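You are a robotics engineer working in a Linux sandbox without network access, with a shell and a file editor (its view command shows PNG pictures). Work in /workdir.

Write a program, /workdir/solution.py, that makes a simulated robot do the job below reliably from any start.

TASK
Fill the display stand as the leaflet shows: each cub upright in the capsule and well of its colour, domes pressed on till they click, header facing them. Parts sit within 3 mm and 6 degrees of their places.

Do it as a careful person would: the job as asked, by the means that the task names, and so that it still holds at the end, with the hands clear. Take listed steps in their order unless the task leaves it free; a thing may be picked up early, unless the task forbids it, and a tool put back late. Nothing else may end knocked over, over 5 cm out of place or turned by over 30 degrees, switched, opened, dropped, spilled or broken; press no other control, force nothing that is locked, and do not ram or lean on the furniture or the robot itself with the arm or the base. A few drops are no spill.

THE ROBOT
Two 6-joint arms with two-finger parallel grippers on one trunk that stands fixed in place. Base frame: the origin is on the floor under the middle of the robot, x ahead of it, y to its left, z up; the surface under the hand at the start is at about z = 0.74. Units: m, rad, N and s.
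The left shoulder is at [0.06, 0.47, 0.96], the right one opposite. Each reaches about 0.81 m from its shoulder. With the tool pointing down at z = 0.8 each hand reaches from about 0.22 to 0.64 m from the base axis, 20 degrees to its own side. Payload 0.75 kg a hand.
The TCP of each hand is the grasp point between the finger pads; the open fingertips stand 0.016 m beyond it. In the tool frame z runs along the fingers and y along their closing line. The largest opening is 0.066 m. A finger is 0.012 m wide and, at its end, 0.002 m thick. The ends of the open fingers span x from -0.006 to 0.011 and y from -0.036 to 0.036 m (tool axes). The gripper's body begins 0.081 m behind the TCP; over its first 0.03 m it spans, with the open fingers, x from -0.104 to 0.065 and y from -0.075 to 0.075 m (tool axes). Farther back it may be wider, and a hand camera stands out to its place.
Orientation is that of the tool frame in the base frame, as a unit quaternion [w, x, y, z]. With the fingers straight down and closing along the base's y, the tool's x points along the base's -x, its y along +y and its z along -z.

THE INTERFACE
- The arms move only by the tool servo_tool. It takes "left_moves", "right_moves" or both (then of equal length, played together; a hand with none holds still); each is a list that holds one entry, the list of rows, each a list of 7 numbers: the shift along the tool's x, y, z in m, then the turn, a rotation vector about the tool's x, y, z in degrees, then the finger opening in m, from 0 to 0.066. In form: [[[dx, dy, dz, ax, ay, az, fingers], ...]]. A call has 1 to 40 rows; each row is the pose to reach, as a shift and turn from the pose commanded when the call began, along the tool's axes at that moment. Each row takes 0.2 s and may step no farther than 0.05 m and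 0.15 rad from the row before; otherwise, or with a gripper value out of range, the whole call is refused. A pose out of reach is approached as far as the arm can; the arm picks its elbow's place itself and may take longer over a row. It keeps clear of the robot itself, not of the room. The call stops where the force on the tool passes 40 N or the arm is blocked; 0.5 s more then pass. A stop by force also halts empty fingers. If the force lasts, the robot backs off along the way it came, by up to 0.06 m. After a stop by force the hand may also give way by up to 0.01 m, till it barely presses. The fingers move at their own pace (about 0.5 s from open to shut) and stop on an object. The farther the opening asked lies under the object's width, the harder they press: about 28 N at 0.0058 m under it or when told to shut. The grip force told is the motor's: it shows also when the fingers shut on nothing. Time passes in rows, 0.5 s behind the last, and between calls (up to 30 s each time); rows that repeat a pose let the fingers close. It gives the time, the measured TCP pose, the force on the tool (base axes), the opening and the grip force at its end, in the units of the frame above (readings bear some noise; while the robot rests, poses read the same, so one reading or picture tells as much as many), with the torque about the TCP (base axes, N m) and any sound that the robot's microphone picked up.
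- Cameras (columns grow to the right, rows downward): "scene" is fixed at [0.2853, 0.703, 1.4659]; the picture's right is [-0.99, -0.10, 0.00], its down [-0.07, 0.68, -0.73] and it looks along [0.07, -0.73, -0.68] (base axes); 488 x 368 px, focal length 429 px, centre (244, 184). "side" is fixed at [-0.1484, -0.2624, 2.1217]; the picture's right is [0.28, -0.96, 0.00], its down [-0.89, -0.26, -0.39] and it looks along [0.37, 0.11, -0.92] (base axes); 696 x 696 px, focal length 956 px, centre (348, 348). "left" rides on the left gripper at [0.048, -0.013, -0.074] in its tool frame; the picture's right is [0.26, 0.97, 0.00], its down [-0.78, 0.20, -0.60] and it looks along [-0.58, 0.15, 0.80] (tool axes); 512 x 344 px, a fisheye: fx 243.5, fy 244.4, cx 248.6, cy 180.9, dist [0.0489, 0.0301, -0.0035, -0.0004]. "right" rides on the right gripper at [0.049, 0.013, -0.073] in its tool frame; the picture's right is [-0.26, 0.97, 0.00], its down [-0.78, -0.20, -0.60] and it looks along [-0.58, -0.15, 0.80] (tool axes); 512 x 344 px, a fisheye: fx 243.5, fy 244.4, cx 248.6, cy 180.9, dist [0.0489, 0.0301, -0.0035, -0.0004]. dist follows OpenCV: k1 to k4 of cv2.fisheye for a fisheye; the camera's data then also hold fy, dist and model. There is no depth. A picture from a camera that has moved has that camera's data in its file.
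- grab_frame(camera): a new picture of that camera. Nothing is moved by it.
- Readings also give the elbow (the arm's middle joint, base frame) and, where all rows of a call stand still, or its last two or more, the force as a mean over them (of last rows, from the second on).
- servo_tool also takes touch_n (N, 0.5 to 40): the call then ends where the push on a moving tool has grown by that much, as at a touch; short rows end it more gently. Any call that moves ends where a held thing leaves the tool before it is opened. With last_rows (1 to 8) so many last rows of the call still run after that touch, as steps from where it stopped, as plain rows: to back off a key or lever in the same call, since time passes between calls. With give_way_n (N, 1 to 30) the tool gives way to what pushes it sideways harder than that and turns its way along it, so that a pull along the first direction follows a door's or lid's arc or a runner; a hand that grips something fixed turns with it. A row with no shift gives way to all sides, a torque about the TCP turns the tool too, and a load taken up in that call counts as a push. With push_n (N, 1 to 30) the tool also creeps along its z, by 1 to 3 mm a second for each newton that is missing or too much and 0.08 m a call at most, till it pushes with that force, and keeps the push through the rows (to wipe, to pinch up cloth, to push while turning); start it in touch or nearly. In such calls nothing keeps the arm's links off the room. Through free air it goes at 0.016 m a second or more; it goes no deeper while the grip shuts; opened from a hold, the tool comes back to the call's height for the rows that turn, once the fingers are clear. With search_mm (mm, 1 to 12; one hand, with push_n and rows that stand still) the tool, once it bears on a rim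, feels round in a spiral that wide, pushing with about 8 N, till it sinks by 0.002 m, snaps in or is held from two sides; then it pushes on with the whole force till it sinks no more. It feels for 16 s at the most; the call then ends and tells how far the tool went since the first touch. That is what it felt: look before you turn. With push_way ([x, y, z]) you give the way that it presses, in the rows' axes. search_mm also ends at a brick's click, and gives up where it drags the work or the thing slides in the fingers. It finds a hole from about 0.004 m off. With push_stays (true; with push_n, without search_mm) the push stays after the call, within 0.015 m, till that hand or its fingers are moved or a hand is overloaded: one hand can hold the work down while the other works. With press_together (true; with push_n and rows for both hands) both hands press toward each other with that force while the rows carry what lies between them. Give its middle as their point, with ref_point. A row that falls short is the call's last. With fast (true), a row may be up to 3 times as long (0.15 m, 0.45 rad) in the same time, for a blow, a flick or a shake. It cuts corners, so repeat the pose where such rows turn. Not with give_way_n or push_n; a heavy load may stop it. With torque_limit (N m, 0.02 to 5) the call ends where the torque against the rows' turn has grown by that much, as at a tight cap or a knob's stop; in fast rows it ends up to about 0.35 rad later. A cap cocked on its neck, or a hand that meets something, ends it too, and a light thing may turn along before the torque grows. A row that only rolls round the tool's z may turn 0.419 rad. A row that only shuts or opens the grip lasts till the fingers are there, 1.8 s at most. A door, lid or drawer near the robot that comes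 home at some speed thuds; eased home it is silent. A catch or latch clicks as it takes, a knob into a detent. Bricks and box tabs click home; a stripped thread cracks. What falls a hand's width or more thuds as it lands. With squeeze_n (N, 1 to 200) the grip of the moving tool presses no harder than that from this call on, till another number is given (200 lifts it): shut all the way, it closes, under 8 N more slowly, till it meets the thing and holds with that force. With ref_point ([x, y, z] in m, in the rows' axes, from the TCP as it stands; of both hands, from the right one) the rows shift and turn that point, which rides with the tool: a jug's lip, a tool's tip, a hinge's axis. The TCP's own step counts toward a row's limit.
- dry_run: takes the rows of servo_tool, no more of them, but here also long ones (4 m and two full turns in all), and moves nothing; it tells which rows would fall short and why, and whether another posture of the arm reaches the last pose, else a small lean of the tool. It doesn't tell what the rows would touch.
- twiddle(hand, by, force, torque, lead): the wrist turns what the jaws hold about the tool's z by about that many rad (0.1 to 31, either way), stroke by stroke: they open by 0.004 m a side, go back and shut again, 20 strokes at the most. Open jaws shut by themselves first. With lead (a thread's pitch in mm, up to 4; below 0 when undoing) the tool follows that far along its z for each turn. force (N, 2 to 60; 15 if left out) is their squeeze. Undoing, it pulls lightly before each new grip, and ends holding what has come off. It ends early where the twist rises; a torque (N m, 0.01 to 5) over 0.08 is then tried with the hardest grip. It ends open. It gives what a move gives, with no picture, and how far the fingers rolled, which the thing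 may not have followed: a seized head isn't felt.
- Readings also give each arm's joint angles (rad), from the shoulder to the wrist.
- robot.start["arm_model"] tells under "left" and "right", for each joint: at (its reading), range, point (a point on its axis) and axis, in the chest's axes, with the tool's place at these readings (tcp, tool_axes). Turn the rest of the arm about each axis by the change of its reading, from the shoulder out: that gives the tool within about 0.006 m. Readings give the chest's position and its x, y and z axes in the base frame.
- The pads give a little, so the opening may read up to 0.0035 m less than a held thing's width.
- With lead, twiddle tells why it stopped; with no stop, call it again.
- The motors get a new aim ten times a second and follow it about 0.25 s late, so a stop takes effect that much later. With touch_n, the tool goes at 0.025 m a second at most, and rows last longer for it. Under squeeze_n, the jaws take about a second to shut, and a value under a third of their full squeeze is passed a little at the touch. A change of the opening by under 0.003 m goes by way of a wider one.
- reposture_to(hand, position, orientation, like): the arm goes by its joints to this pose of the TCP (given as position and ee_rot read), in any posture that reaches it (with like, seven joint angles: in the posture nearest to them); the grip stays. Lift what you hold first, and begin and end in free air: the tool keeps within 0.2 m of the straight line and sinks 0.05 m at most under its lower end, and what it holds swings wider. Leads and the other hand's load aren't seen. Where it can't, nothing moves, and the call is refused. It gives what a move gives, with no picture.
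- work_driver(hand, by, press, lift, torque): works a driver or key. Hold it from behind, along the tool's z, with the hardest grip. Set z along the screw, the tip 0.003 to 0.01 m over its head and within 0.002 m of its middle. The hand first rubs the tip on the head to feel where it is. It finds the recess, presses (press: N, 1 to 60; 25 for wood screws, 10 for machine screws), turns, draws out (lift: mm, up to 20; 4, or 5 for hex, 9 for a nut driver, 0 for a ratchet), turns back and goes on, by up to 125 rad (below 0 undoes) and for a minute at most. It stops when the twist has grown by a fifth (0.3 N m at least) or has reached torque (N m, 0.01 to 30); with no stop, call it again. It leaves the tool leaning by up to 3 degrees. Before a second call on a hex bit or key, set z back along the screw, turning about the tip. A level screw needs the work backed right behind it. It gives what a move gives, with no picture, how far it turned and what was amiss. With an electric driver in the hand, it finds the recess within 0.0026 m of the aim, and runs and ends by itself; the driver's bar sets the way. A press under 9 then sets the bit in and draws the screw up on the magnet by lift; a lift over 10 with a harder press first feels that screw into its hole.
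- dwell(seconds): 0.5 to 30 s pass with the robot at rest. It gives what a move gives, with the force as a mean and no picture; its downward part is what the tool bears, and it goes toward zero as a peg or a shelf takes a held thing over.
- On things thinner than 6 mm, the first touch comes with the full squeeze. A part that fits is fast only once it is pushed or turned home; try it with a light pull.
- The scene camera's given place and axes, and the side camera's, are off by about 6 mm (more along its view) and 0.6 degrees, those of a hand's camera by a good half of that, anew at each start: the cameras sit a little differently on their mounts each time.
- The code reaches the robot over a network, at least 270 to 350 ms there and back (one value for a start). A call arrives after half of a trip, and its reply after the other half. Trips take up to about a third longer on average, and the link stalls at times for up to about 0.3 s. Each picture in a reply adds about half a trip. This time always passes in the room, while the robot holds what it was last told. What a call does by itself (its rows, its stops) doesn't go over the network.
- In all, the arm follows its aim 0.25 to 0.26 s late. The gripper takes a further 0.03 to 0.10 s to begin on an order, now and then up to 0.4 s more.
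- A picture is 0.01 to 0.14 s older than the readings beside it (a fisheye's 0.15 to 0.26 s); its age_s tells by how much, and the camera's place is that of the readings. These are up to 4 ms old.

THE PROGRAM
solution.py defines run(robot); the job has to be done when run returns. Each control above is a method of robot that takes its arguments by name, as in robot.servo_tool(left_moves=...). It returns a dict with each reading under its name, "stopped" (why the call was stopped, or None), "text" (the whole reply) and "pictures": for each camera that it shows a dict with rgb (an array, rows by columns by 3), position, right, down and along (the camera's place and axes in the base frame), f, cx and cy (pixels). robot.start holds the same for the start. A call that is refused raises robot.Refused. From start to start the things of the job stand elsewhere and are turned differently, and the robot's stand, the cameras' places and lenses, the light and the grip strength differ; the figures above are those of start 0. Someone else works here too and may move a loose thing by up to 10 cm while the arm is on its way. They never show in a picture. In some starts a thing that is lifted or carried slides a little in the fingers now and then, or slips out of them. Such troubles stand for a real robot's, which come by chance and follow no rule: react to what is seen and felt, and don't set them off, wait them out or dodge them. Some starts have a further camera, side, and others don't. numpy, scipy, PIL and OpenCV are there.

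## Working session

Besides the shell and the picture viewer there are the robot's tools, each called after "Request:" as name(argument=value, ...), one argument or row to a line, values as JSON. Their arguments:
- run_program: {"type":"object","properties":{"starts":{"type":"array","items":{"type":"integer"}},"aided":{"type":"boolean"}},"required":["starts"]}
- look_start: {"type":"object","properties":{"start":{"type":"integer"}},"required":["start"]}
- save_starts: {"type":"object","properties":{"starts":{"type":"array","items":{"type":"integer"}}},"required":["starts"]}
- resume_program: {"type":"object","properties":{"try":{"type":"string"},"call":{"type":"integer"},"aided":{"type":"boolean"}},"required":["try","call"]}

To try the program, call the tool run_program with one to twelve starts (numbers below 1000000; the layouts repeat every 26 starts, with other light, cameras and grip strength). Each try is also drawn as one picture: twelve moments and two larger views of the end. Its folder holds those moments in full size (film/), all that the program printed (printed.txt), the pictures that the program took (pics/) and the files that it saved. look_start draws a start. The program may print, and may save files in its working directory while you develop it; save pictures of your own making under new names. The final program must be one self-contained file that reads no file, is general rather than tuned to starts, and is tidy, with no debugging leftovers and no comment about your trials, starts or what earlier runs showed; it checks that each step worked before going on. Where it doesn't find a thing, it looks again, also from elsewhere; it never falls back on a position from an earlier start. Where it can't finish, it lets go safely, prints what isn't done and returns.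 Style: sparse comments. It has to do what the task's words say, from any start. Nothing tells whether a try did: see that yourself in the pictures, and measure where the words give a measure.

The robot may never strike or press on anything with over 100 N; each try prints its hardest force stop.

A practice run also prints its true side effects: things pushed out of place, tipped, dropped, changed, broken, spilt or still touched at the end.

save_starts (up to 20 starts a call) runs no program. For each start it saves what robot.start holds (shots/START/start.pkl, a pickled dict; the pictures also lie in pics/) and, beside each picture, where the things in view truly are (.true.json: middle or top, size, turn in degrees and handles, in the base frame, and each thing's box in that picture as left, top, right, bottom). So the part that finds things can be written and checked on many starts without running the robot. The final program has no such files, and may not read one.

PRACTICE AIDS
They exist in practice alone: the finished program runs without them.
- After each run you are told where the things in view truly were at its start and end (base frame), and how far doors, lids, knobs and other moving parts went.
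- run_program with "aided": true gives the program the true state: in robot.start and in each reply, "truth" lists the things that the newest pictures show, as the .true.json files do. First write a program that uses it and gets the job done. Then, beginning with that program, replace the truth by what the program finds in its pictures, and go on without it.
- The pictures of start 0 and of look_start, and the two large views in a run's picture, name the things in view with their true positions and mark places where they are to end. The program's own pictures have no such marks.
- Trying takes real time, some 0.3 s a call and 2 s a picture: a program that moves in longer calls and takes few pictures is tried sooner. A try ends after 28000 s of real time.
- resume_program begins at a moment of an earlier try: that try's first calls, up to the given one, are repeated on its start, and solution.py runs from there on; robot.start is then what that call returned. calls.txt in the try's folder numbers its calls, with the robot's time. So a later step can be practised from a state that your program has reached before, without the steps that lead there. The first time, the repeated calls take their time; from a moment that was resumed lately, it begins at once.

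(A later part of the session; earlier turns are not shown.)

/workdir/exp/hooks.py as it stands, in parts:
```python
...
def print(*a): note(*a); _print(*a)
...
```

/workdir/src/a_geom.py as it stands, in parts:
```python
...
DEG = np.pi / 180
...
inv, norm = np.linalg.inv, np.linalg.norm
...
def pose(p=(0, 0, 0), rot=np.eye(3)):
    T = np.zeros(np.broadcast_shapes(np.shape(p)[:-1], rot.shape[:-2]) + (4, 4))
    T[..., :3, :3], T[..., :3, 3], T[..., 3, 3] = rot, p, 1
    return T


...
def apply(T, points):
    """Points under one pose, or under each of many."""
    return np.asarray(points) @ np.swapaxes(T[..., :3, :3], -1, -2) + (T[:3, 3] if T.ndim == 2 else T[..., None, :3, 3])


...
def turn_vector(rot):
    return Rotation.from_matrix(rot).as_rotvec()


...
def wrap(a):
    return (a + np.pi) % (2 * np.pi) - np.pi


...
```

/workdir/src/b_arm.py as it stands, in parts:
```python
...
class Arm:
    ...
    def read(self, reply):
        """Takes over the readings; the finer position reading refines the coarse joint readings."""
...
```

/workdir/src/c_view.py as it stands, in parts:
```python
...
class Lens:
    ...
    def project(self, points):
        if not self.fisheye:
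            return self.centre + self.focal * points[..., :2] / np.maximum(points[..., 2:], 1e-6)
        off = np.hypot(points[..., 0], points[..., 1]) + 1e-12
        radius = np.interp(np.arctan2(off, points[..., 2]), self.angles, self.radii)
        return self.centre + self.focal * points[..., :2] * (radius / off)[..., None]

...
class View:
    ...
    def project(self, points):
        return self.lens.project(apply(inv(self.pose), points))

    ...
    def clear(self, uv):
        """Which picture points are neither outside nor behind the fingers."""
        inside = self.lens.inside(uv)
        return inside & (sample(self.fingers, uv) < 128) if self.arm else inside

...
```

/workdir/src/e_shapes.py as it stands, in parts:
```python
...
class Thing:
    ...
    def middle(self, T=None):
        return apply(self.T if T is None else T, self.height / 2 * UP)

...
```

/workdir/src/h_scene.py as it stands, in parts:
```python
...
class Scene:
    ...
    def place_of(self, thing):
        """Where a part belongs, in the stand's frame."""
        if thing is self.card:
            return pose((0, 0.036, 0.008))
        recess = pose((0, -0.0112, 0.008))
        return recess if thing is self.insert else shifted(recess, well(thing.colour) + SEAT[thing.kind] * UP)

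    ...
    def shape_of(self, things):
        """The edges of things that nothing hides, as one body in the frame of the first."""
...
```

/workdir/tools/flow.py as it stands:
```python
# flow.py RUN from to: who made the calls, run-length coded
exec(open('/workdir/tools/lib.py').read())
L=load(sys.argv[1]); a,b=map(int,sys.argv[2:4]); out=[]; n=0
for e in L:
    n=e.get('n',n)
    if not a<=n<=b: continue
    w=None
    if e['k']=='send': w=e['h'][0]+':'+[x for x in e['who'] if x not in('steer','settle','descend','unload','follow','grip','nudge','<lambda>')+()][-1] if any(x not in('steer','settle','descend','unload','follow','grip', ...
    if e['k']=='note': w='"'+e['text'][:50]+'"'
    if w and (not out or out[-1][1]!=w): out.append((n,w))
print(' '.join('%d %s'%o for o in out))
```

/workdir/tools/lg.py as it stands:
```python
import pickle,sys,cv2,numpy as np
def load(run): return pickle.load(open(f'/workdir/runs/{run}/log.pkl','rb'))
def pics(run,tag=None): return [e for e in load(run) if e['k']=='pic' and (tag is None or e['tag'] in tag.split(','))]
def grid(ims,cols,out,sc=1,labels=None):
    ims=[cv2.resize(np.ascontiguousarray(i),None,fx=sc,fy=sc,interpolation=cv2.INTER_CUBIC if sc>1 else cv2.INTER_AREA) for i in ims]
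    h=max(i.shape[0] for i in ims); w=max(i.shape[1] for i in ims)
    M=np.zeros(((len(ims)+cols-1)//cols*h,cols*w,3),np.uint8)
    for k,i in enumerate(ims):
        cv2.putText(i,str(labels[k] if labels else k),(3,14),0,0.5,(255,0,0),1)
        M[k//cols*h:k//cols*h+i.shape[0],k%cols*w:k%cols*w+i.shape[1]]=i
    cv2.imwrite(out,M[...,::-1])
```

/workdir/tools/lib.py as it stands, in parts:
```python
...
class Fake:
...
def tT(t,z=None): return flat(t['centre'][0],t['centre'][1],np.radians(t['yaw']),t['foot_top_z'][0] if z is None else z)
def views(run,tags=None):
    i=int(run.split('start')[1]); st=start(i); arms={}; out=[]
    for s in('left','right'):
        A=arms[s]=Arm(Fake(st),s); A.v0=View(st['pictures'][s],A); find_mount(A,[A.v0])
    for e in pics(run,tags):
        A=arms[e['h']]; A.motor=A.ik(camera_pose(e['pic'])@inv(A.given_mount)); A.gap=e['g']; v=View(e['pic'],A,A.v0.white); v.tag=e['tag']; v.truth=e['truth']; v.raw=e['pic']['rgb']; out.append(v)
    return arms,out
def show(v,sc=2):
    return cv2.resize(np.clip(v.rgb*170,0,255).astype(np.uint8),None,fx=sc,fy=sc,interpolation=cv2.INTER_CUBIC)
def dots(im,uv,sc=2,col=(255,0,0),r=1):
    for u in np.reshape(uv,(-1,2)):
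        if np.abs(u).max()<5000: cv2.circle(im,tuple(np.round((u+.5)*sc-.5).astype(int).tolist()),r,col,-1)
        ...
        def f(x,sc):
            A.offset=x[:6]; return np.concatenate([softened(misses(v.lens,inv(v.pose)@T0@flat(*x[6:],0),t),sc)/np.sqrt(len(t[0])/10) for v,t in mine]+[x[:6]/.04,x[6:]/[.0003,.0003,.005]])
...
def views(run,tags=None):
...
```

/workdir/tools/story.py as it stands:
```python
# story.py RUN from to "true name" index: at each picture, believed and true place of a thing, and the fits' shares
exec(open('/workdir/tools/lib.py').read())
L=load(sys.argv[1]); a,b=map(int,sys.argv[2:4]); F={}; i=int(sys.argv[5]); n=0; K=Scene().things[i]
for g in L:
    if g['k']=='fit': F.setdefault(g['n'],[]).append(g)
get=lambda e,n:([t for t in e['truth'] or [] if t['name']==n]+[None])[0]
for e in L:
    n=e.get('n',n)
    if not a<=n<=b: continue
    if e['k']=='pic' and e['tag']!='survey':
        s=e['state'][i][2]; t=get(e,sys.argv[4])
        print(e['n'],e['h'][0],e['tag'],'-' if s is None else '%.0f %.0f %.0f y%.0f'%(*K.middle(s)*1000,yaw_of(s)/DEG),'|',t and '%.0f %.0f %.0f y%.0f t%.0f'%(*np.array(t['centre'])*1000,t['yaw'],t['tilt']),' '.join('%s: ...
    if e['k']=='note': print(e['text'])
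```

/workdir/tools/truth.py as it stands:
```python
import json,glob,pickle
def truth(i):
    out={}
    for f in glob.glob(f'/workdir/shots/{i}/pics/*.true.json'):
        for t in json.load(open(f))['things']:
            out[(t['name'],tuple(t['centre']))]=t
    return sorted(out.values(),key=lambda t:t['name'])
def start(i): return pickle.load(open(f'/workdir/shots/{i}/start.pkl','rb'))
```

```bash
cd /workdir; cat > tools/rel.py <<'E'
# rel.py RUN from to: the insert against the stand, believed (after the fits) and true, in the stand's frame
exec(open('/workdir/tools/lib.py').read())
L=load([r.split('/')[-1] for r in glob.glob('/workdir/runs/'+sys.argv[1])][0]); lo,hi=map(int,sys.argv[2:4]); S=Scene(); F={}
for g in L:
    if g['k']=='fit' and g['who']=='joint': F.setdefault(g['n'],{})[g['i']]=g['T']
last=None
for e in L:
    if e['k']=='send' and lo<=e['n']<=hi: last=[x for x in e['who'] if x not in('steer','nudge','unload','send')][-1]
    if e['k']=='note' and last: print(e['text'][:60])
    if e['k']=='send' and e['n']>hi: break
    if e['k']!='pic' or not lo<=e['n']<=hi or e['n'] not in F or e['n']-1 not in F: continue
    T={t['name']:t for t in e['truth']}; f=F[e['n']]
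    if 1 not in f: continue
    rel=inv(f[0]@S.place_of(S.insert))@f[1]; s=''
    if 'well insert' in T and 'display stand' in T:
        i,st=T['well insert'],T['display stand']; d=apply(inv(tT(st)@S.place_of(S.insert)),np.array(i['centre']))*1000
        s='true %5.1f %5.1f z %.0f yaw %.0f t%d  stand %.0f %.0f y%.0f'%(d[0],d[1],i['centre'][2]*1000-755,wrap((i['yaw']-st['yaw'])*2*DEG)/2/DEG,i['tilt'],*np.array(st['centre'][:2])*1000,st['yaw'])
    print(e['n'],last[:7].ljust(7),'bel %5.1f %5.1f %5.1f | %5.1f %5.1f %5.1f |'%(*rel[:3,3]*1000,*turn_vector(rel[:3,:3])/DEG),s)
E
export OMP_NUM_THREADS=1; python3 tools/rel.py 032_start12 40 165; echo; python3 tools/rel.py 032_start19 40 190;  echo; python3 tools/rel.py 032_start25 60 200
```

```text
55 follow  bel   4.2  -0.6  70.6 |   1.7  -1.6   0.2 | true   3.2   0.7 z 70 yaw 0 t2  stand 424 -63 y-107
58 glide   bel   0.1   0.1  20.8 |  -0.2  -0.3  -0.6 | true  -0.9   0.5 z 21 yaw 0 t1  stand 424 -63 y-107
63 glide   bel  -0.7   0.4  11.5 |   0.1   0.0   0.1 | true  -1.9   0.2 z 12 yaw 0 t1  stand 424 -63 y-107
67 sink    bel  -0.9  -3.3   2.3 |  -0.8   0.8   0.9 | true  -0.6  -0.5 z 1 yaw 0 t1  stand 425 -62 y-107
71 descend bel  -1.7  -3.0   2.1 |  -0.5   1.0   0.3 | true  -1.1   0.5 z 1 yaw 0 t1  stand 426 -61 y-106
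76 glide   bel  -0.4   0.1  12.8 |   0.8   0.6  -0.1 | true   0.3   3.0 z 12 yaw -1 t0  stand 426 -61 y-106
80 sink    bel  -0.7  -3.2   1.7 |   0.2   0.8   0.5 | true   0.1  -0.2 z 1 yaw 0 t0  stand 427 -60 y-106
84 descend bel  -1.6  -3.0   2.0 |  -0.1   0.8  -0.1 | true  -1.1   0.5 z 1 yaw 0 t1  stand 427 -60 y-106
90 glide   bel  -0.2  -0.2   9.1 |   0.6   0.5   1.0 | true   0.0   3.9 z 8 yaw 1 t0  stand 427 -60 y-106
93 glide   bel   0.3   1.2  11.3 |   0.6  -0.0   0.5 | true   0.0   3.9 z 10 yaw 0 t1  stand 427 -60 y-106
97 glide   bel  -0.1   0.8  12.8 |   0.1   0.0  -0.1 | true   0.0   3.9 z 12 yaw -1 t1  stand 427 -60 y-106
101 sink    bel  -2.9   4.1   4.7 |   1.1   0.3  -0.9 | true  -3.4   5.0 z 5 yaw -1 t0  stand 427 -60 y-106
105 descend bel  -3.0   4.3   4.6 |   2.0   0.4  -0.8 | true  -3.4   5.0 z 5 yaw -1 t0  stand 427 -60 y-106
109 glide   bel  -0.1   0.1  11.0 |  -0.2  -0.1   0.0 | true  -1.1   0.5 z 12 yaw 0 t2  stand 427 -60 y-106
113 sink    bel  -0.3  -3.9   2.1 |  -1.3   0.6   0.7 | true   0.1  -0.2 z 1 yaw 0 t2  stand 427 -60 y-106
117 descend bel  -1.1  -3.2   2.0 |  -0.6   0.6   0.1 | true  -1.1   0.5 z 1 yaw 0 t1  stand 428 -59 y-106
the insert would not go into its seat
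148 follow  bel   2.3  -2.4  71.6 |  -1.1  -0.9   0.7 | true   1.7  -1.8 z 71 yaw 1 t1  stand 428 -59 y-106
151 glide   bel  -0.3  -0.4  21.4 |   0.9   0.2   0.1 | true  -1.1   0.5 z 21 yaw 0 t0  stand 428 -59 y-106
156 glide   bel   0.5   0.0   6.3 |   0.2  -0.5  -0.4 | true   0.1  -0.2 z 7 yaw 0 t1  stand 428 -59 y-106
160 sink    bel  -0.0  -0.3   0.7 |   1.1   0.9  -0.0 | true  -0.8  -0.5 z 1 yaw 0 t1  stand 428 -59 y-106
165 rise    bel   0.2  -0.0  -0.4 |   1.4   0.0   0.1 | true   0.1  -0.2 z 0 yaw 0 t0  stand 428 -59 y-106
placed insert [0.3 0.  1.4 0.1]

58 follow  bel   2.8  -3.9  75.9 |   1.0   0.7  -0.5 | true   3.0  -3.6 z 76 yaw -1 t1  stand 445 37 y-94
61 glide   bel  -1.4  -1.0  25.5 |   0.2   0.2  -0.1 | true  -0.2  -0.8 z 26 yaw 0 t1  stand 445 37 y-94
64 glide   bel   0.2  -2.2  12.3 |   0.1  -0.6  -1.4 | true   0.8  -0.8 z 12 yaw 0 t1  stand 445 37 y-94
67 glide   bel   0.5   2.4  10.5 |   0.2   0.6   1.0 | true   1.7   1.3 z 11 yaw 1 t1  stand 445 37 y-94
71 glide   bel  -0.5  -2.7  12.2 |  -0.5  -0.3  -1.3 | true   0.8  -0.8 z 12 yaw 0 t2  stand 445 37 y-94
74 glide   bel   0.4   1.8  10.3 |   0.5   0.5   1.3 | true   1.7   1.3 z 11 yaw 1 t1  stand 445 37 y-94
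79 glide   bel   1.0   0.1  12.3 |   0.1  -0.1  -0.1 | true   1.8  -0.7 z 13 yaw 0 t1  stand 445 37 y-94
83 sink    bel   0.9  -1.1   1.6 |  -0.9  -0.7  -0.7 | true   1.8   0.3 z 2 yaw 0 t2  stand 445 37 y-94
87 descend bel   1.0  -1.3   2.4 |  -0.6  -1.0  -0.8 | true   0.8   0.2 z 2 yaw 0 t1  stand 447 35 y-94
93 glide   bel   0.3   1.6  11.2 |   1.3   0.2   1.1 | true   0.7   1.2 z 12 yaw 1 t0  stand 447 35 y-94
97 glide   bel  -0.2  -3.3  14.4 |  -1.1  -0.2   0.1 | true  -0.2  -0.8 z 14 yaw 0 t2  stand 447 35 y-94
100 glide   bel   0.1   0.2  12.3 |   0.1  -0.3  -0.2 | true   0.6   2.2 z 12 yaw 0 t1  stand 447 35 y-94
104 sink    bel   2.2   3.7   6.4 |   1.2  -0.5  -1.1 | true   2.4   5.4 z 6 yaw -1 t0  stand 447 35 y-94
108 descend bel   2.3   4.0   5.4 |   2.0  -0.6  -1.3 | true   2.4   5.4 z 5 yaw 0 t1  stand 447 35 y-94
113 glide   bel   0.2   1.7  11.3 |   0.6   0.3   1.1 | true   0.7   1.2 z 12 yaw 1 t1  stand 447 35 y-94
116 glide   bel   0.5  -0.4  13.3 |   0.3  -0.2  -0.0 | true   0.8  -0.8 z 14 yaw 0 t1  stand 447 35 y-94
120 sink    bel   0.2  -2.0   0.8 |  -0.9  -0.0   0.4 | true  -0.2   0.2 z 1 yaw 0 t1  stand 447 35 y-94
124 descend bel   0.2  -2.0   0.5 |  -0.3  -0.0   0.3 | true  -0.2   0.2 z 1 yaw 0 t1  stand 448 34 y-94
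130 glide   bel   1.2   0.7  13.5 |   0.9  -0.8  -1.3 | true   1.6   2.3 z 13 yaw -1 t0  stand 448 34 y-94
133 glide   bel  -0.5  -0.1  11.8 |  -0.1  -0.1   0.1 | true  -0.3   1.2 z 11 yaw 1 t1  stand 448 34 y-94
137 sink    bel   0.0  -1.1  -0.1 |  -0.7   0.4   0.7 | true  -0.2   0.2 z 1 yaw 0 t1  stand 449 34 y-94
141 descend bel   0.3  -2.6   0.7 |  -0.5  -0.1   0.0 | true   0.8   0.2 z 0 yaw 0 t1  stand 450 33 y-94
the insert would not go into its seat
167 follow  bel   1.1  -0.4  81.9 |   0.4  -0.3  -0.4 | true   1.7   1.3 z 81 yaw 0 t0  stand 450 33 y-94
170 glide   bel   1.3   0.0  23.5 |   0.8  -0.1   0.0 | true   1.8   0.3 z 23 yaw 1 t0  stand 450 33 y-94
175 glide   bel   1.4  -0.2  13.3 |  -0.1   0.1   0.1 | true   1.8   0.3 z 13 yaw 1 t1  stand 450 33 y-94
178 glide   bel   0.5  -0.0  10.6 |   0.2  -0.1  -0.1 | true   0.8   0.2 z 11 yaw 0 t1  stand 450 33 y-94
182 sink    bel  -0.1  -0.2   0.1 |   0.2  -0.2  -0.3 | true  -0.2   0.2 z 1 yaw 0 t1  stand 450 33 y-94
187 rise    bel   0.1   0.1  -0.3 |   1.1  -0.0  -0.1 | true  -0.2   0.2 z 0 yaw 0 t0  stand 450 33 y-94
placed insert [ 0.1  0.   1.1 -0.1]

66 follow  bel  18.9  -3.7  79.3 |   1.2   0.4  -0.4 | true  46.0  -0.7 z 77 yaw 0 t0  stand 362 86 y-84
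69 glide   bel  -4.0   2.8  17.4 |  -1.5   0.1  -0.3 | true  26.1   1.4 z 21 yaw 0 t1  stand 362 86 y-84
74 glide   bel   6.2   0.4  11.8 |   0.2   0.2   0.2 | true  30.9  -1.1 z 16 yaw 0 t0  stand 362 86 y-84
77 glide   bel  -3.8   0.8  11.6 |   0.2  -0.2  -0.1 | true  24.8  -1.5 z 16 yaw 0 t0  stand 362 86 y-84
81 glide   bel  -0.9   0.3   9.3 |   0.1  -0.1   0.3 | true  28.8  -1.9 z 14 yaw 1 t0  stand 362 86 y-84
85 sink    bel  -0.8   3.5  -1.7 |   2.3  -1.2  -0.0 | true  28.9  -0.9 z 4 yaw 0 t1  stand 362 86 y-84
89 descend bel  -0.3   2.6  -1.1 |   1.0  -1.6  -0.5 | true  29.9  -1.0 z 5 yaw 0 t1  stand 362 86 y-84
93 glide   bel   7.6  -1.0  11.7 |  -0.8  -0.0   0.4 | true  30.7  -3.1 z 17 yaw 1 t1  stand 362 86 y-84
96 glide   bel  -3.0   0.6  10.5 |  -0.4  -0.4  -0.1 | true  23.6  -3.3 z 17 yaw 1 t0  stand 362 86 y-84
99 glide   bel  -3.7  -1.3  14.3 |   0.4   0.2   0.2 | true  26.6  -3.7 z 19 yaw 1 t1  stand 362 86 y-84
104 glide   bel  -0.3   0.2  11.3 |  -0.0   0.1  -0.1 | true  30.8  -2.1 z 16 yaw 0 t0  stand 362 86 y-84
108 sink    bel  -1.0   3.2  -1.7 |   2.6  -1.8  -0.8 | true  31.9  -1.2 z 4 yaw 0 t1  stand 362 86 y-84
112 descend bel  -1.6   0.7   0.2 |   2.6  -1.5  -1.1 | true  29.8  -2.0 z 4 yaw 0 t1  stand 362 86 y-84
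116 glide   bel   5.5  -0.3  11.3 |  -2.4   0.5   0.7 | true  31.8  -2.2 z 16 yaw 1 t2  stand 362 86 y-84
120 glide   bel   1.9  -0.2  11.6 |   0.1   0.2   0.4 | true  26.7  -2.7 z 16 yaw 1 t0  stand 362 86 y-84
123 glide   bel   0.3  -0.8  13.1 |   0.3   0.1  -0.1 | true  24.7  -2.5 z 17 yaw 0 t0  stand 362 86 y-84
127 sink    bel  -0.4   1.8  -2.1 |   1.3  -2.2  -1.3 | true  25.9  -0.6 z 3 yaw 0 t1  stand 361 86 y-84
131 descend bel  -1.4   0.8  -0.4 |   1.1  -1.9  -1.5 | true  24.8  -1.5 z 4 yaw 0 t1  stand 361 86 y-84
135 glide   bel  -0.0  -0.7  12.1 |  -1.0   0.5   1.1 | true  25.8  -1.6 z 16 yaw 1 t2  stand 361 86 y-84
138 glide   bel  -1.5   0.7  10.8 |  -0.3  -0.1  -0.0 | true  26.9  -0.7 z 16 yaw 0 t0  stand 361 86 y-84
142 glide   bel  -2.2   0.8  12.8 |  -0.2   0.1  -0.0 | true  27.9  -0.8 z 18 yaw 0 t0  stand 361 86 y-84
145 glide   bel   0.6  -1.0  14.8 |   0.4  -0.0  -0.4 | true  29.8  -2.0 z 19 yaw 0 t0  stand 361 86 y-84
149 sink    bel  16.1  -0.3   2.4 |   1.6  -1.4  -0.4 | true  33.0  -0.3 z 4 yaw 0 t2  stand 361 86 y-84
153 descend bel  -1.8   0.2   0.8 |   1.7  -1.5  -0.5 | true  17.0   0.4 z 3 yaw 0 t2  stand 361 86 y-84
the insert would not go into its seat
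the left arm was stopped on its way
the insert is not in the left hand
```

```bash
cd /workdir; cat src/d_fit.py; sed -n 1,144p src/e_shapes.py
```

```text
# ---------------------------------------------------------------- fitting shapes to edges

class Edge:
    """Model points where an image falls outwards, has a thin ridge, or steps either way."""

    def __init__(self, image, points, along, outward, kind="fall"):
        self.image, self.points, self.kind = image, np.asarray(points, float), kind
        self.along, self.outward = (np.broadcast_to(v, self.points.shape) for v in (along, outward))

    def only(self, keep):
        return Edge(self.image, self.points[keep], self.along[keep], self.outward[keep], self.kind)

    def moved(self, T):
        return Edge(self.image, apply(T, self.points), self.along @ T[:3, :3].T, self.outward @ T[:3, :3].T, self.kind)

    def seen(self, lens, C):
        uv, ahead, out = (lens.project(apply(C, self.points + 1e-4 * d)) for d in (0, self.along, self.outward))
        normal = unit((ahead - uv)[:, ::-1] * (1, -1))
        return uv, normal * np.where(((out - uv) * normal).sum(1) < 0, -1, 1)[:, None]


def joined(edges):
    groups = {}
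    for edge in edges:
        groups.setdefault((edge.image, edge.kind), []).append((edge.points, edge.along, edge.outward))
    return [Edge(image, *map(np.concatenate, zip(*parts)), kind) for (image, kind), parts in groups.items()]


def straight(image, a, b, outward, count, margin=0.08, kind="fall"):
    a, b = np.asarray(a, float), np.asarray(b, float)
    return Edge(image, a + np.linspace(margin, 1 - margin, count)[:, None] * (b - a), unit(b - a), outward, kind)


def around(count):
    a = np.linspace(0, 2 * np.pi, count, endpoint=False)
    return np.c_[np.cos(a), np.sin(a), 0 * a]


def circle(image, centre, radius, count, kind="fall"):
    out = around(count)
    return Edge(image, centre + radius * out, np.cross(UP, out), out, kind)


def lathe(profile, count=72):
    return np.concatenate([r * around(count) + z * UP for r, z in profile])


def outline(image, cloud, eye, count, kind="fall"):
    """The silhouette of a convex cloud of points."""
    view = unit(cloud.mean(0) - eye)
    side = unit(np.cross(view, np.eye(3)[np.abs(view).argmin()]))
    out = around(count) @ np.array([side, np.cross(view, side), view])
    rays = cloud - eye
    points = cloud[((rays @ out.T) / (rays @ view)[:, None]).argmax(0)]
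    along = np.cross(view, out)
    return Edge(image, points, along, unit(np.cross(along, points - eye)), kind)


def box_outline(image, boxes, eye, spacing, least, kind="fall"):
    """The silhouette of boxes, each given by two corners."""
    edges = []
    for box, along, (i, j) in itertools.product(boxes, range(3), np.ndindex(2, 2)):
        u, v = (along + 1) % 3, (along + 2) % 3
        out = np.zeros(3)
        out[[u, v]] = 2 * i - 1, 2 * j - 1
        ends = box.copy()
        ends[:, u], ends[:, v] = box[i, u], box[j, v]
        if ((eye - ends[0]) * out > 0).sum() == 1:
            count = max(int(norm((ends[1] - ends[0]) / spacing)) + 1, least)
            edges.append(straight(image, *ends, out, count, 0.5 / count, kind))
    edge = joined(edges)[0]
    reach = (boxes[:, :, None] - eye) / (edge.points + 0.0003 * edge.outward - eye + 1e-12)
    return edge.only(~(reach.min(1).max(-1) < reach.max(1).min(-1)).any(0))


def lumps_outline(names, centres, radii, eye):
    """The silhouettes of each colour in a cluster of ellipsoids."""
    edges, origins = [], (eye - centres) / radii
    for name, centre, radius, e in zip(names, centres, radii, origins):
        side = unit(np.cross(e, np.eye(3)[np.abs(e).argmin()]))
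        ring = around(int(8 + 2600 * radius.max())) @ np.array([side, np.cross(unit(e), side), e])
        ring = e / (e @ e) + np.sqrt(max(1 - 1 / (e @ e), 0)) * ring
        points, out = centre + radius * ring, unit(ring / radius)
        rays = (points + 0.0003 * out - eye)[:, None] / radii
        nearest = -(rays * origins).sum(-1) / (rays * rays).sum(-1)
        covered = (norm(origins + nearest[..., None] * rays, axis=-1) < 1) & ((nearest < 1) | (names == name))
        if name:
            edges.append(Edge(name, points, np.cross(out, points - eye), out).only(~covered.any(1)))
    return joined(edges)


def response(view, edge, uv, normal, width):
    image = view.image(edge.image, 0.6 * width)
    inner, outer = (sample(image, uv + s * width * normal) for s in (-1.5, 1.5))
    if edge.kind == "ridge":
        return 2 * sample(image, uv) - inner - outer
    return inner - outer if edge.kind == "fall" else np.abs(inner - outer)


def trace(view, edges, C, reach, masked=True):
    """Finds the edges within reach pixels. Returns model points, found places, normals and how many were in view."""
    steps = np.arange(-reach - 2, reach + 2.01, 0.5)
    found, in_view = [], 0
    for edge in edges:
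        uv, normal = edge.seen(view.lens, C)
        line = uv[:, None] + normal[:, None] * steps[:, None]
        profile = sample(view.image(edge.image), line, cv2.INTER_CUBIC)
        order = 2 if edge.kind == "ridge" else 1
        gain = -5 * ndimage.gaussian_filter1d(profile, 1.0 + order, axis=1, order=order, mode="nearest")
        gain = np.abs(gain) if edge.kind == "step" else gain
        k = (gain * np.exp(-0.5 * (steps / reach) ** 2))[:, 4:-4].argmax(1) + 4
        a, b, c = (gain[np.arange(len(k)), k + d] for d in (-1, 0, 1))
        shift = steps[k] + 0.25 * np.clip((c - a) / np.maximum(2 * b - a - c, 1e-6), -2, 2)
        place = uv + normal * shift[:, None]
        clear = view.clear(uv) & view.clear(place) if masked else view.lens.inside(uv)
        good = clear & (b > 0.025) & (b > 0.93 * np.maximum(a, c))
        found.append((edge.points[good], place[good], normal[good]))
        in_view += clear.sum()
    return (*map(np.concatenate, zip(*found)), in_view)


def misses(lens, C, traced):
    points, place, normal = traced[:3]
    return ((lens.project(apply(C, points)) - place) * normal).sum(1)


def softened(miss, scale):
    """Residuals whose squares sum to a Cauchy loss, so that stray edges count little."""
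    return np.sign(miss) * scale * np.sqrt(np.log1p((miss / scale) ** 2))


def solve(residuals, count, rounds=12):
    return least_squares(residuals, np.zeros(count), x_scale=0.01, method="lm",
                         max_nfev=rounds * (count + 1), xtol=1e-4, ftol=1e-4).x


def finger_edges(gap):
    corners = 0.001 * np.array([(-1.46, 0, 16.45), (8.27, 0, 16.35), (-21.42, 5.44, -40),
                                (8.27, 2.31, 16.35), (15.73, 17.52, -20)])
    edges = []
    for side in (-1, 1):
        a, b, c, d, e = finger_points(corners, gap, side)
        edges += [straight("dark", a, a + 0.76 * (c - a), (-1, 0, 0), 16), straight("dark", a, b, UP, 7, 0.25),
                  straight("dark", d, d + 0.9 * (e - d), (0, side, 0), 14, 0.11)]
    return joined(edges)


def find_mount(arm, views):
    """Sets where the hand camera truly sits, from the fingertips in its pictures."""
    lens, C = views[0].lens, inv(arm.given_mount)
    shifts = 0.001 * np.array(list(itertools.product(range(-8, 9), range(-8, 9), range(-16, 17))))
    score = 0
    for edge in finger_edges(views[0].gap):
        uv = lens.project(apply(C, edge.points) - shifts[:, None])
        score += np.clip(response(views[0], edge, uv, edge.seen(lens, C)[1], 1.5), -0.3, 0.3).sum(1)
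    x = np.r_[shifts[score.argmax()], 0, 0, 0]
    for reach in (4, 3, 2):
        traced = [trace(view, finger_edges(view.gap), inv(twist(x)) @ C, reach, False) for view in views]
        x = x + solve(lambda d: np.concatenate([softened(misses(lens, inv(twist(x + d)) @ C, t), reach / 5)
                                                for t in traced] + [(x + d) / 0.02]), 6)
    arm.mount = arm.given_mount @ twist(x)


def search(view, shape, poses, span, plane=LEVEL):
    """Shifts each pose along two axes to where the shape's edges answer best. Returns them, the best first."""
    step = max(0.0015, span / 12)
    ticks = np.arange(-span, span + step / 2, step)
    shifts, to_camera, found = np.stack(np.meshgrid(ticks, ticks), -1).reshape(-1, 2) @ plane, inv(view.pose), []
    for T in poses:
        C, score = to_camera @ T, np.zeros(len(shifts))
        width = float(np.clip(np.round(1.6 * step * view.lens.focal[0] / norm(C[:3, 3])) / 2, 1, 4))
        for edge in shape(inv(C)[:3, 3]):
            uv = view.lens.project(apply(C, edge.points) + (shifts @ to_camera[:3, :3].T)[:, None])
            gain = np.clip(response(view, edge, uv, edge.seen(view.lens, C)[1], width), -0.15, 0.15)
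            score += (gain * view.clear(uv)).sum(1)
        found.append((score.max(), shifted(T, shifts[score.argmax()])))
    return [T for _, T in sorted(found, key=lambda item: -item[0])]


def prior(shift, rotation, axes=np.eye(3)):
    """Weights for a pose that is expected within so many mm along, and degrees about, three axes."""
    return np.kron(np.eye(2), axes.T) / np.r_[0.001 * np.array(shift), DEG * np.array(rotation)][:, None]


def fit(views, shapes, poses, weights, reaches=(5, 3, 2)):
    """Refines the poses of shapes on the edges, each held to its first pose by its weights. Views after the first may
    be a little off their places. Returns for each shape its pose, the share of its edges that fit, and those traced."""
    hub = pose(poses[0][:3, 3])
    weights = 0.7 * block_diag(*weights, *[prior((5, 5, 5), (1, 1, 1))] * (len(views) - 1))
    cameras, x = [inv(view.pose) for view in views], np.zeros(6 * (len(poses) + len(views) - 1))

    def sightings(x):
        x = x.reshape(-1, 6)
        slips = [np.eye(4)] + [hub @ twist(d) @ inv(hub) for d in x[len(poses):]]
        return [(view, shape, C @ slip @ displaced(T, d))
                for shape, T, d in zip(shapes, poses, x) for view, C, slip in zip(views, cameras, slips)]

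    def all_misses(x):
        return [misses(view.lens, C, t) for (view, _, C), t in zip(sightings(x), traced)]

    for reach in reaches:
        traced = [trace(view, shape(inv(C)[:3, 3]), C, reach) for view, shape, C in sightings(x)]
        x = x + solve(lambda d: np.r_[softened(np.concatenate(all_misses(x + d)), reach / 4), weights @ (x + d)], len(x))
    counts = np.reshape([(np.exp(-miss ** 2).sum(), t[3]) for miss, t in zip(all_misses(x), traced)], (len(poses), -1, 2))
    return [(displaced(T, d), hits / max(seen, 20), t)
            for T, d, (hits, seen), t in zip(poses, x.reshape(-1, 6), counts.sum(1), traced[::len(views)])]


# ---------------------------------------------------------------- the parts
# Each part's frame lies under its middle, with z up and the display's front towards -y.

PITCH = 0.068
INSERT = np.array([0.102, 0.027, 0.014])
STAND = 0.001 * np.array([[(-110, -44.4, 0), (110, 44.4, 8)], [(-107.7, -43.8, 8), (107.7, 21.2, 13)],
                          [(-106.7, 29, 8), (-90, 43, 38)], [(90, 29, 8), (106.7, 43, 38)]])
CUP = lathe([(0.0247 * np.sqrt(1 - ((z - 0.02) / 0.022) ** 2), z) for z in np.linspace(0, 0.0183, 12)] + [(0.0204, 0.0233)])
DOME = lathe([(0.025, 0)] + [(0.025 * np.cos(a), 0.005 + 0.025 * np.sin(a)) for a in np.linspace(0, np.pi / 2, 16)])
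CARD = np.array([0.1, 0.0015, 0.11])
HEAD = np.array([0, 0, 0.0229])
FLOWER = np.array([0, 0, 0.0344])
# Head, snout, ears, arms and feet, then the body, then the flower: centre and radii.
CUB = 0.001 * np.array(
    [(0, 0, 22.9, 12.1, 10, 10.7), (0, -9.7, 20, 3.8, 1.8, 2.6)]
    + [(s * x, *rest) for s in (-1, 1) for x, *rest in
       ((10.1, 0, 28.7, 2.5, 1.9, 3), (8, -0.8, 9.1, 2.1, 2.2, 2.5), (4.5, -5.3, 2.3, 2.5, 2.6, 2.1))]
    + [(0, 0, 6, 6.3, 5.8, 7), (0, 0, 34.4, 4, 4, 2.2)]
    + [(-3.4 * y, 3.4 * x, 34.4, 2.9, 2.9, 2.2) for x, y, _ in around(5)])
SLIMMER = {"pink": 0.0, "blue": 0.00037, "yellow": 0.00037}


def well(colour):
    return np.array([(COLOURS.index(colour) - 1) * PITCH, 0, 0])


def stand_edges(eye):
    return [box_outline("green-red", STAND, eye, 0.005, 8), box_outline("green", STAND, eye, 0.015, 5)]


def insert_edges(eye):
    x, y, z = INSERT
    edges = []
    for colour in COLOURS:
        edges += [circle(colour, well(colour) + z * UP, 0.0244, 40, "ridge"),
                  circle(colour, well(colour) + 0.006 * UP, 0.0127, 20)]
    for s in (-1, 1):
        edges += [straight("light", (-x, s * y, z), (x, s * y, z), (0, s, 0), 30, 0.03),
                  straight("light", (s * x, -y, z), (s * x, y, z), (s, 0, 0), 10)]
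    return joined(edges)


def cup_edges(colour, eye, seated):
    """In its well, a cup's outline is lost in the well's ring of the same colour."""
    lip = [circle("dark", 0.0237 * UP, 0.0196, 48), circle("light", 0.0233 * UP, 0.02045, 48, "ridge")]
    return lip if seated else lip + [outline(colour, CUP, eye, 60)]


def cub_edges(colour, eye):
    names = np.array([colour] * 8 + [""] + ["purple"] * 6)
    return lumps_outline(names, CUB[:, :3], CUB[:, 3:] - SLIMMER[colour], eye)


def dome_edges(eye):
    return [outline("glass", 0.975 * DOME, eye, 90)]


def card_edges(eye):
    x, y, z = CARD
    return [box_outline("no blue", np.array([[(-x, -y, 0), (x, y, z)]]), eye, (0.005, 0.005, 0.0025), 1, "step")]


def rim(x, y):
    return [(s * (x - 6), 0, 6, y, 0, 16) for s in (-1, 1)] + [(0, s * (y - 6), x, 6, 0, 16) for s in (-1, 1)]


# Upright blocks that enclose each kind of thing: x, y, half length, half width, rounding and top, in mm.
BLOCKS = {
    "stand": [(0, 0, 110, 44.4, 0, 8), (0, -11.3, 107.7, 32.5, 0, 13), (-98.4, 36, 8.4, 7, 0, 38),
              (98.4, 36, 8.4, 7, 0, 38)],
    "insert": [(0, 0, 102, 27, 0, 14)],
    "cup": [(0, 0, 0, 0, 24.5, 23)],
    "cub": [(0, 0, 0, 0, 12.5, 37)],
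    "dome": [(0, 0, 0, 0, 25, 15), (0, 0, 0, 0, 22, 23), (0, 0, 0, 0, 16, 30)],
    "card": [(0, 0, 100, 2, 0, 110)],
    "holder": [(0, 0, 60, 26, 0, 24)],
    "leaflet": [(0, 0, 215, 100 - 16 * k, 0, 45 * (k + 1)) for k in range(6)],
    "cup tray": rim(100, 135),
    "cub tray": rim(95, 55),
}
ROUND = ("cup", "dome")
CLOUDS = {"cup": CUP, "dome": DOME,
          "cub": (CUB[:, None, :3] + CUB[:, None, 3:] * unit(np.array(list(np.ndindex(3, 3, 3))) - 1.0)).reshape(-1, 3)}


class Thing:
    def __init__(self, kind, colour="", T=None):
        self.kind, self.colour, self.T = kind, colour, T
        self.sizes = 0.001 * np.array(BLOCKS[kind])
        self.in_hand, self.mounted, self.clicked, self.absent = None, False, False, []

    def __str__(self):
        return f"{self.colour} {self.kind}".strip()

    def edges(self, eye):
        if self.kind == "cup":
            return cup_edges(self.colour, eye, self.mounted)
        if self.kind == "cub":
            return cub_edges(self.colour, eye)
        return {"stand": stand_edges, "insert": insert_edges, "dome": dome_edges, "card": card_edges}[self.kind](eye)

    @property
    def height(self):
        return self.sizes[:, 5].max()

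    @property
    def reach(self):
        """How far the thing extends from its upright axis."""
        return (norm(np.abs(self.sizes[:, :2]) + self.sizes[:, 2:4], axis=1) + self.sizes[:, 4]).max()

    def middle(self, T=None):
        return apply(self.T if T is None else T, self.height / 2 * UP)

    def blocks(self, T=None):
        """Rows of x, y, yaw, half length, half width, rounding, bottom and top."""
        T = self.T if T is None else T
        if tilt_of(T) > 25 * DEG and self.kind in CLOUDS:
            x, y, z = self.middle(T)
            return np.array([(x, y, 0, 0, 0, max(self.reach, self.height / 2), z - self.reach, z + self.reach)])
        rows = []
        for x, y, length, width, rounding, top in self.sizes:
            x, y, z = apply(T, (x, y, top / 2))
            rows.append((x, y, yaw_of(T), length, width, rounding, z - top / 2, z + top / 2))
        return np.array(rows)

    def footprint(self):
        half = (np.abs(self.sizes[:, :2]) + self.sizes[:, 2:4]).max(0)
        return np.array([(*self.middle()[:2], yaw_of(self.T), *half, self.sizes[0, 4], TABLE, TABLE + self.height)])

    def lowest(self, T):
        return apply(T, CLOUDS.get(self.kind, [0 * UP]))[:, 2].min()

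    def resting(self, rot, floor):
        """The thing with other axes, its middle over the same spot and its lowest point on the floor."""
        T = pose(self.middle() - rot[:, 2] * self.height / 2, rot)
        return shifted(T, (floor - self.lowest(T)) * UP)

    def underside(self):
        if self.kind in CLOUDS:
            return np.r_[self.reach * around(12), self.reach * around(12) + self.height * UP]
        length, width = self.sizes[0, 2:4]
        return np.array(list(itertools.product(np.linspace(-length, length, 15), (-width, 0, width), [0])))
```

```bash
cd /workdir; cat src/c_view.py
```

```text
# ---------------------------------------------------------------- pictures

def camera_pose(picture):
    u, _, v = np.linalg.svd(np.c_[picture["right"], picture["down"], picture["along"]])
    return pose(picture["position"], u @ v)


def sample(image, uv, how=cv2.INTER_LINEAR):
    points = np.asarray(uv, np.float32).reshape(-1, 2)
    padded = np.zeros((-(-len(points) // 1024) * 1024 or 1024, 2), np.float32)
    padded[:len(points)] = points
    out = cv2.remap(image, padded.reshape(-1, 1024, 2), None, how, borderMode=cv2.BORDER_REPLICATE)
    return out.reshape((-1,) + image.shape[2:])[:len(points)].reshape(uv.shape[:-1] + image.shape[2:])


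class Lens:
    def __init__(self, picture):
        self.size = np.array(picture["rgb"].shape[1::-1])
        self.focal = np.array([picture["f"], picture.get("fy", picture["f"])])
        self.centre = np.array([picture["cx"], picture["cy"]])
        self.fisheye = picture.get("model") == "fisheye"
        if self.fisheye:
            self.angles = np.linspace(0, 1.6, 1601)
            self.radii = self.angles * np.polyval(np.r_[picture["dist"][::-1], 1], self.angles ** 2)

    def project(self, points):
        if not self.fisheye:
            return self.centre + self.focal * points[..., :2] / np.maximum(points[..., 2:], 1e-6)
        off = np.hypot(points[..., 0], points[..., 1]) + 1e-12
        radius = np.interp(np.arctan2(off, points[..., 2]), self.angles, self.radii)
        return self.centre + self.focal * points[..., :2] * (radius / off)[..., None]

    def rays(self, uv):
        xy = (np.asarray(uv, float) - self.centre) / self.focal
        radius = norm(xy, axis=-1, keepdims=True) + 1e-12
        angle = np.interp(radius, self.radii, self.angles) if self.fisheye else np.arctan(radius)
        return np.concatenate([np.sin(angle) * xy / radius, np.cos(angle)], -1)

    def inside(self, uv):
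        within = ((uv > 1) & (uv < self.size - 2)).all(-1)
        return within & (norm(uv - self.centre, axis=-1) < 1.12 * self.focal[0])


HUES = {"pink": 336, "blue": 214, "yellow": 47, "green": 145, "purple": 283}
COLOURS = ("pink", "blue", "yellow")
CHROMA = np.array([[1, 0], [-0.5, 0.866], [-0.5, -0.866]], np.float32)
# Two convex pieces of a finger: x, distance outside the opening, z.
FINGER = 0.001 * np.array([
    [(-1.5, 0, 16.4), (8.3, 0, 16.4), (8.3, 2.3, 16.4), (-1.5, 2.3, 16.4),
     (-27, 6, -56), (23, 6, -56), (23, 33, -56), (-27, 33, -56)],
    [(19, 5, -36), (19, 24, -36), (29, 5, -47), (29, 26, -47), (31, 6, -54), (31, 28, -54),
     (-27, 6, -70), (24, 40, -70)]])


def finger_points(points, gap, side):
    return (np.asarray(points) + (0, gap / 2, 0)) * (1, side, 1)


class View:
    """One picture, white-balanced on the grey table, with the place it was taken from."""

    def __init__(self, picture, arm=None, white=None):
        self.lens, self.arm, self.given, self.correction = Lens(picture), arm, camera_pose(picture), np.eye(4)
        if arm:
            self.gap, self.motor = arm.gap, arm.ik(self.given @ inv(arm.given_mount))
            if np.abs(self.motor - arm.motor).max() > 0.01:
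                self.motor = arm.motor
        self.white = self.table_colour(picture["rgb"]) if white is None else white
        self.rgb = picture["rgb"].astype(np.float32) / self.white.astype(np.float32)

    @property
    def pose(self):
        return self.correction @ self.arm.fk(self.motor + self.arm.offset) @ self.arm.mount if self.arm else self.given

    def project(self, points):
        return self.lens.project(apply(inv(self.pose), points))

    def on_level(self, uv, z):
        camera = self.pose
        rays = self.lens.rays(uv) @ camera[:3, :3].T
        return camera[:3, 3] + rays * ((z - camera[2, 3]) / np.minimum(rays[..., 2], -1e-3))[..., None]

    def table_colour(self, rgb):
        x, y = np.meshgrid(np.arange(0.22, 0.7, 0.01), np.arange(-0.5, 0.55, 0.01))
        uv = self.project(np.stack([x, y, 0 * x + TABLE], -1).reshape(-1, 3))
        pixels = sample(rgb.astype(np.float32), uv[self.clear(uv)]) + 1
        pixels = pixels[pixels.sum(1) > np.percentile(pixels.sum(1), 35)]
        return np.median(pixels / pixels.mean(1, keepdims=True), 0) * np.percentile(pixels.mean(1), 35)

    def fingers(self):
        mask = np.zeros(self.lens.size[::-1], np.uint8)
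        s = np.linspace(0, 1, 7)[:, None, None, None]
        for piece, side in itertools.product(FINGER, (-1, 1)):
            corners = apply(inv(self.arm.mount), finger_points(piece, self.gap, side))
            chords = self.lens.project(s * corners + (1 - s) * corners[:, None]).round().astype(np.int32)
            for i, j, k in itertools.combinations(range(len(piece)), 3):
                cv2.fillPoly(mask, [np.r_[chords[:, i, j], chords[:, j, k], chords[:, k, i]]], 255)
        return cv2.dilate(mask, np.ones((5, 5), np.uint8))

    def clear(self, uv):
        """Which picture points are neither outside nor behind the fingers."""
        inside = self.lens.inside(uv)
        return inside & (sample(self.fingers, uv) < 128) if self.arm else inside

    @functools.lru_cache(40)
    def image(self, name, blur=0):
        """How much each pixel shows of a colour, of light, of darkness or of a dome's bluish haze."""
        if blur:
            return cv2.GaussianBlur(self.image(name), (0, 0), blur)
        light = self.rgb @ np.full(3, 1 / 3, np.float32)
        if name in HUES:
            chroma = self.rgb @ (CHROMA @ rz(HUES[name] * DEG)[:2, :2]).astype(np.float32)
            return np.maximum(chroma[..., 0] - np.abs(chroma[..., 1]), 0) / (cv2.blur(light, (25, 25)) + 0.25)
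        if name == "glass":
            tint = (self.rgb - light[..., None]) / (light[..., None] + 0.1) - np.float32([-0.05, 0.02, 0.03])
            return np.minimum(light, 0.65) - 0.2 * np.log(norm(cv2.GaussianBlur(tint, (0, 0), 0.8), axis=-1) + 0.03)
        red, green, blue = np.moveaxis(self.rgb, -1, 0)
        return {"light": light, "dark": -light, "green-red": green - 1.7 * red, "no blue": -blue}[name]
```

```bash
cd /workdir; cat > tools/over.py <<'E'
# over.py RUN n[,n] [half]: pictures with the last fit of stand (red) and insert (blue), and the truth (green), cropped round the stand
exec(open('/workdir/tools/lib.py').read())
run=sys.argv[1]; L=load(run); arms,V=views(run); P={e['n']:(e,v) for e,v in zip([e for e in L if e['k']=='pic'],V)}; ims=[]; S=Scene(); sc=3
half=int(sys.argv[3]) if len(sys.argv)>3 else 130
for n in map(int,sys.argv[2].split(',')):
    e,v=P[n]; v.arm.offset=e['off']
    for t,s in zip(S.things,e['state']): t.T,t.mounted=s[2],bool(s[3])
    for g in L:
        if g['k']=='fit' and g['n']==n: S.things[g['i']].T=g['T']
    im=show(v,sc)
    for things,col in(([S.stand],(255,0,0)),([S.insert],(0,0,255))):
        for ed in S.shape_of(things)(apply(inv(things[0].T),v.pose[:3,3])):
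            uv=v.project(apply(things[0].T,ed.points)); dots(im,uv[v.clear(uv)],sc,col)
    c=(v.project(S.stand.middle())*sc).astype(int); im=np.pad(im,((900,900),(900,900),(0,0))); c=c+900
    ims.append(im[c[1]-half*2:c[1]+half*2,c[0]-half*3:c[0]+half*3])
grid(ims,2,'/workdir/v/a.png',1,sys.argv[2].split(','))
E
export OMP_NUM_THREADS=1; python3 tools/over.py 032_start12 62,63,79,80
```

```text
(no output)
```

View /workdir/v/a.png

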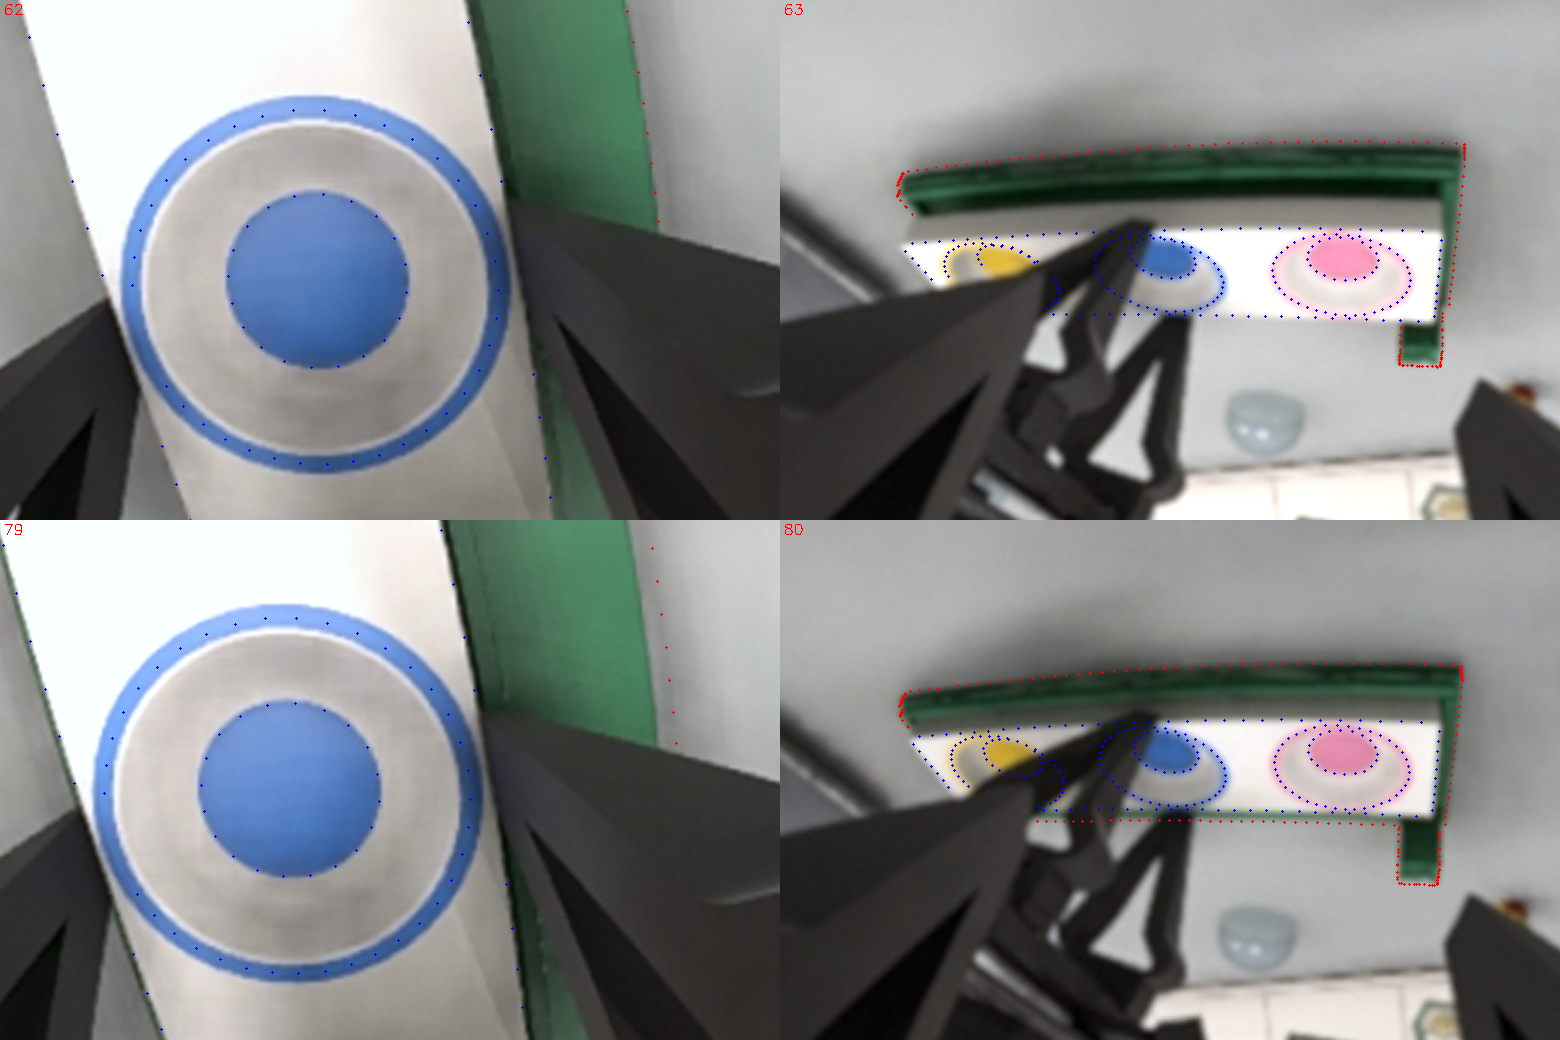

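```bash
cd /workdir; export OMP_NUM_THREADS=1; python3 tools/flow.py 032_start25 38 70; python3 tools/story.py 032_start25 38 75 "well insert" 1;python3 tools/story.py 032_start25 60 75 "display stand" 0; python3 tools/over.py 032_start25 65,66,80,81
```

```text
38 r:travel 44 r:push 50 r:rise 52 r:travel 53 l:travel 55 l:pick 59 l:take 60 l:rise 63 l:travel 64 r:travel 67 l:glide
43 r push 232 8 747 y-93 | 232 8 747 y-93 t0 ins:0.98
54 l approach 259 6 749 y-93 | 249 14 747 y-92 t0 ins:0.95
56 l pick 249 15 750 y-92 | 249 14 747 y-92 t0 ins:0.91
62 l pick 249 15 796 y-92 | 249 14 793 y-92 t0 ins:0.84
65 l see_both 353 41 835 y-84 | 354 39 832 y-84 t0 ins:0.79 J:1.00 J:1.00
66 r see_both 353 41 835 y-84 | 355 39 832 y-84 t0 ins:0.62 sta:0.47 J:1.00 J:1.00
68 l see_both 355 59 779 y-84 | 355 59 776 y-84 t1 ins:0.78 J:1.00 J:1.00
69 r see_both 355 59 779 y-84 | 355 59 776 y-84 t1 ins:0.65 sta:0.49 J:1.00 J:1.00
73 l see_both 353 54 774 y-84 | 353 54 771 y-84 t0 ins:0.80 J:1.00 J:1.00
74 r see_both 353 54 774 y-84 | 353 54 771 y-84 t0 ins:0.71 sta:0.45 J:1.00 J:1.00
62 l pick 366 40 759 y-84 | 362 86 759 y-84 t0 ins:0.84
65 l see_both 366 40 759 y-84 | 362 86 759 y-84 t0 ins:0.79 J:1.00 J:1.00
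66 r see_both 366 40 759 y-84 | 362 86 759 y-84 t0 ins:0.62 sta:0.47 J:1.00 J:1.00
68 l see_both 366 60 759 y-84 | 362 86 759 y-84 t0 ins:0.78 J:1.00 J:1.00
69 r see_both 366 60 759 y-84 | 362 86 759 y-84 t0 ins:0.65 sta:0.49 J:1.00 J:1.00
73 l see_both 364 56 766 y-84 | 362 86 759 y-84 t0 ins:0.80 J:1.00 J:1.00
74 r see_both 364 56 766 y-84 | 362 86 759 y-84 t0 ins:0.71 sta:0.45 J:1.00 J:1.00
```

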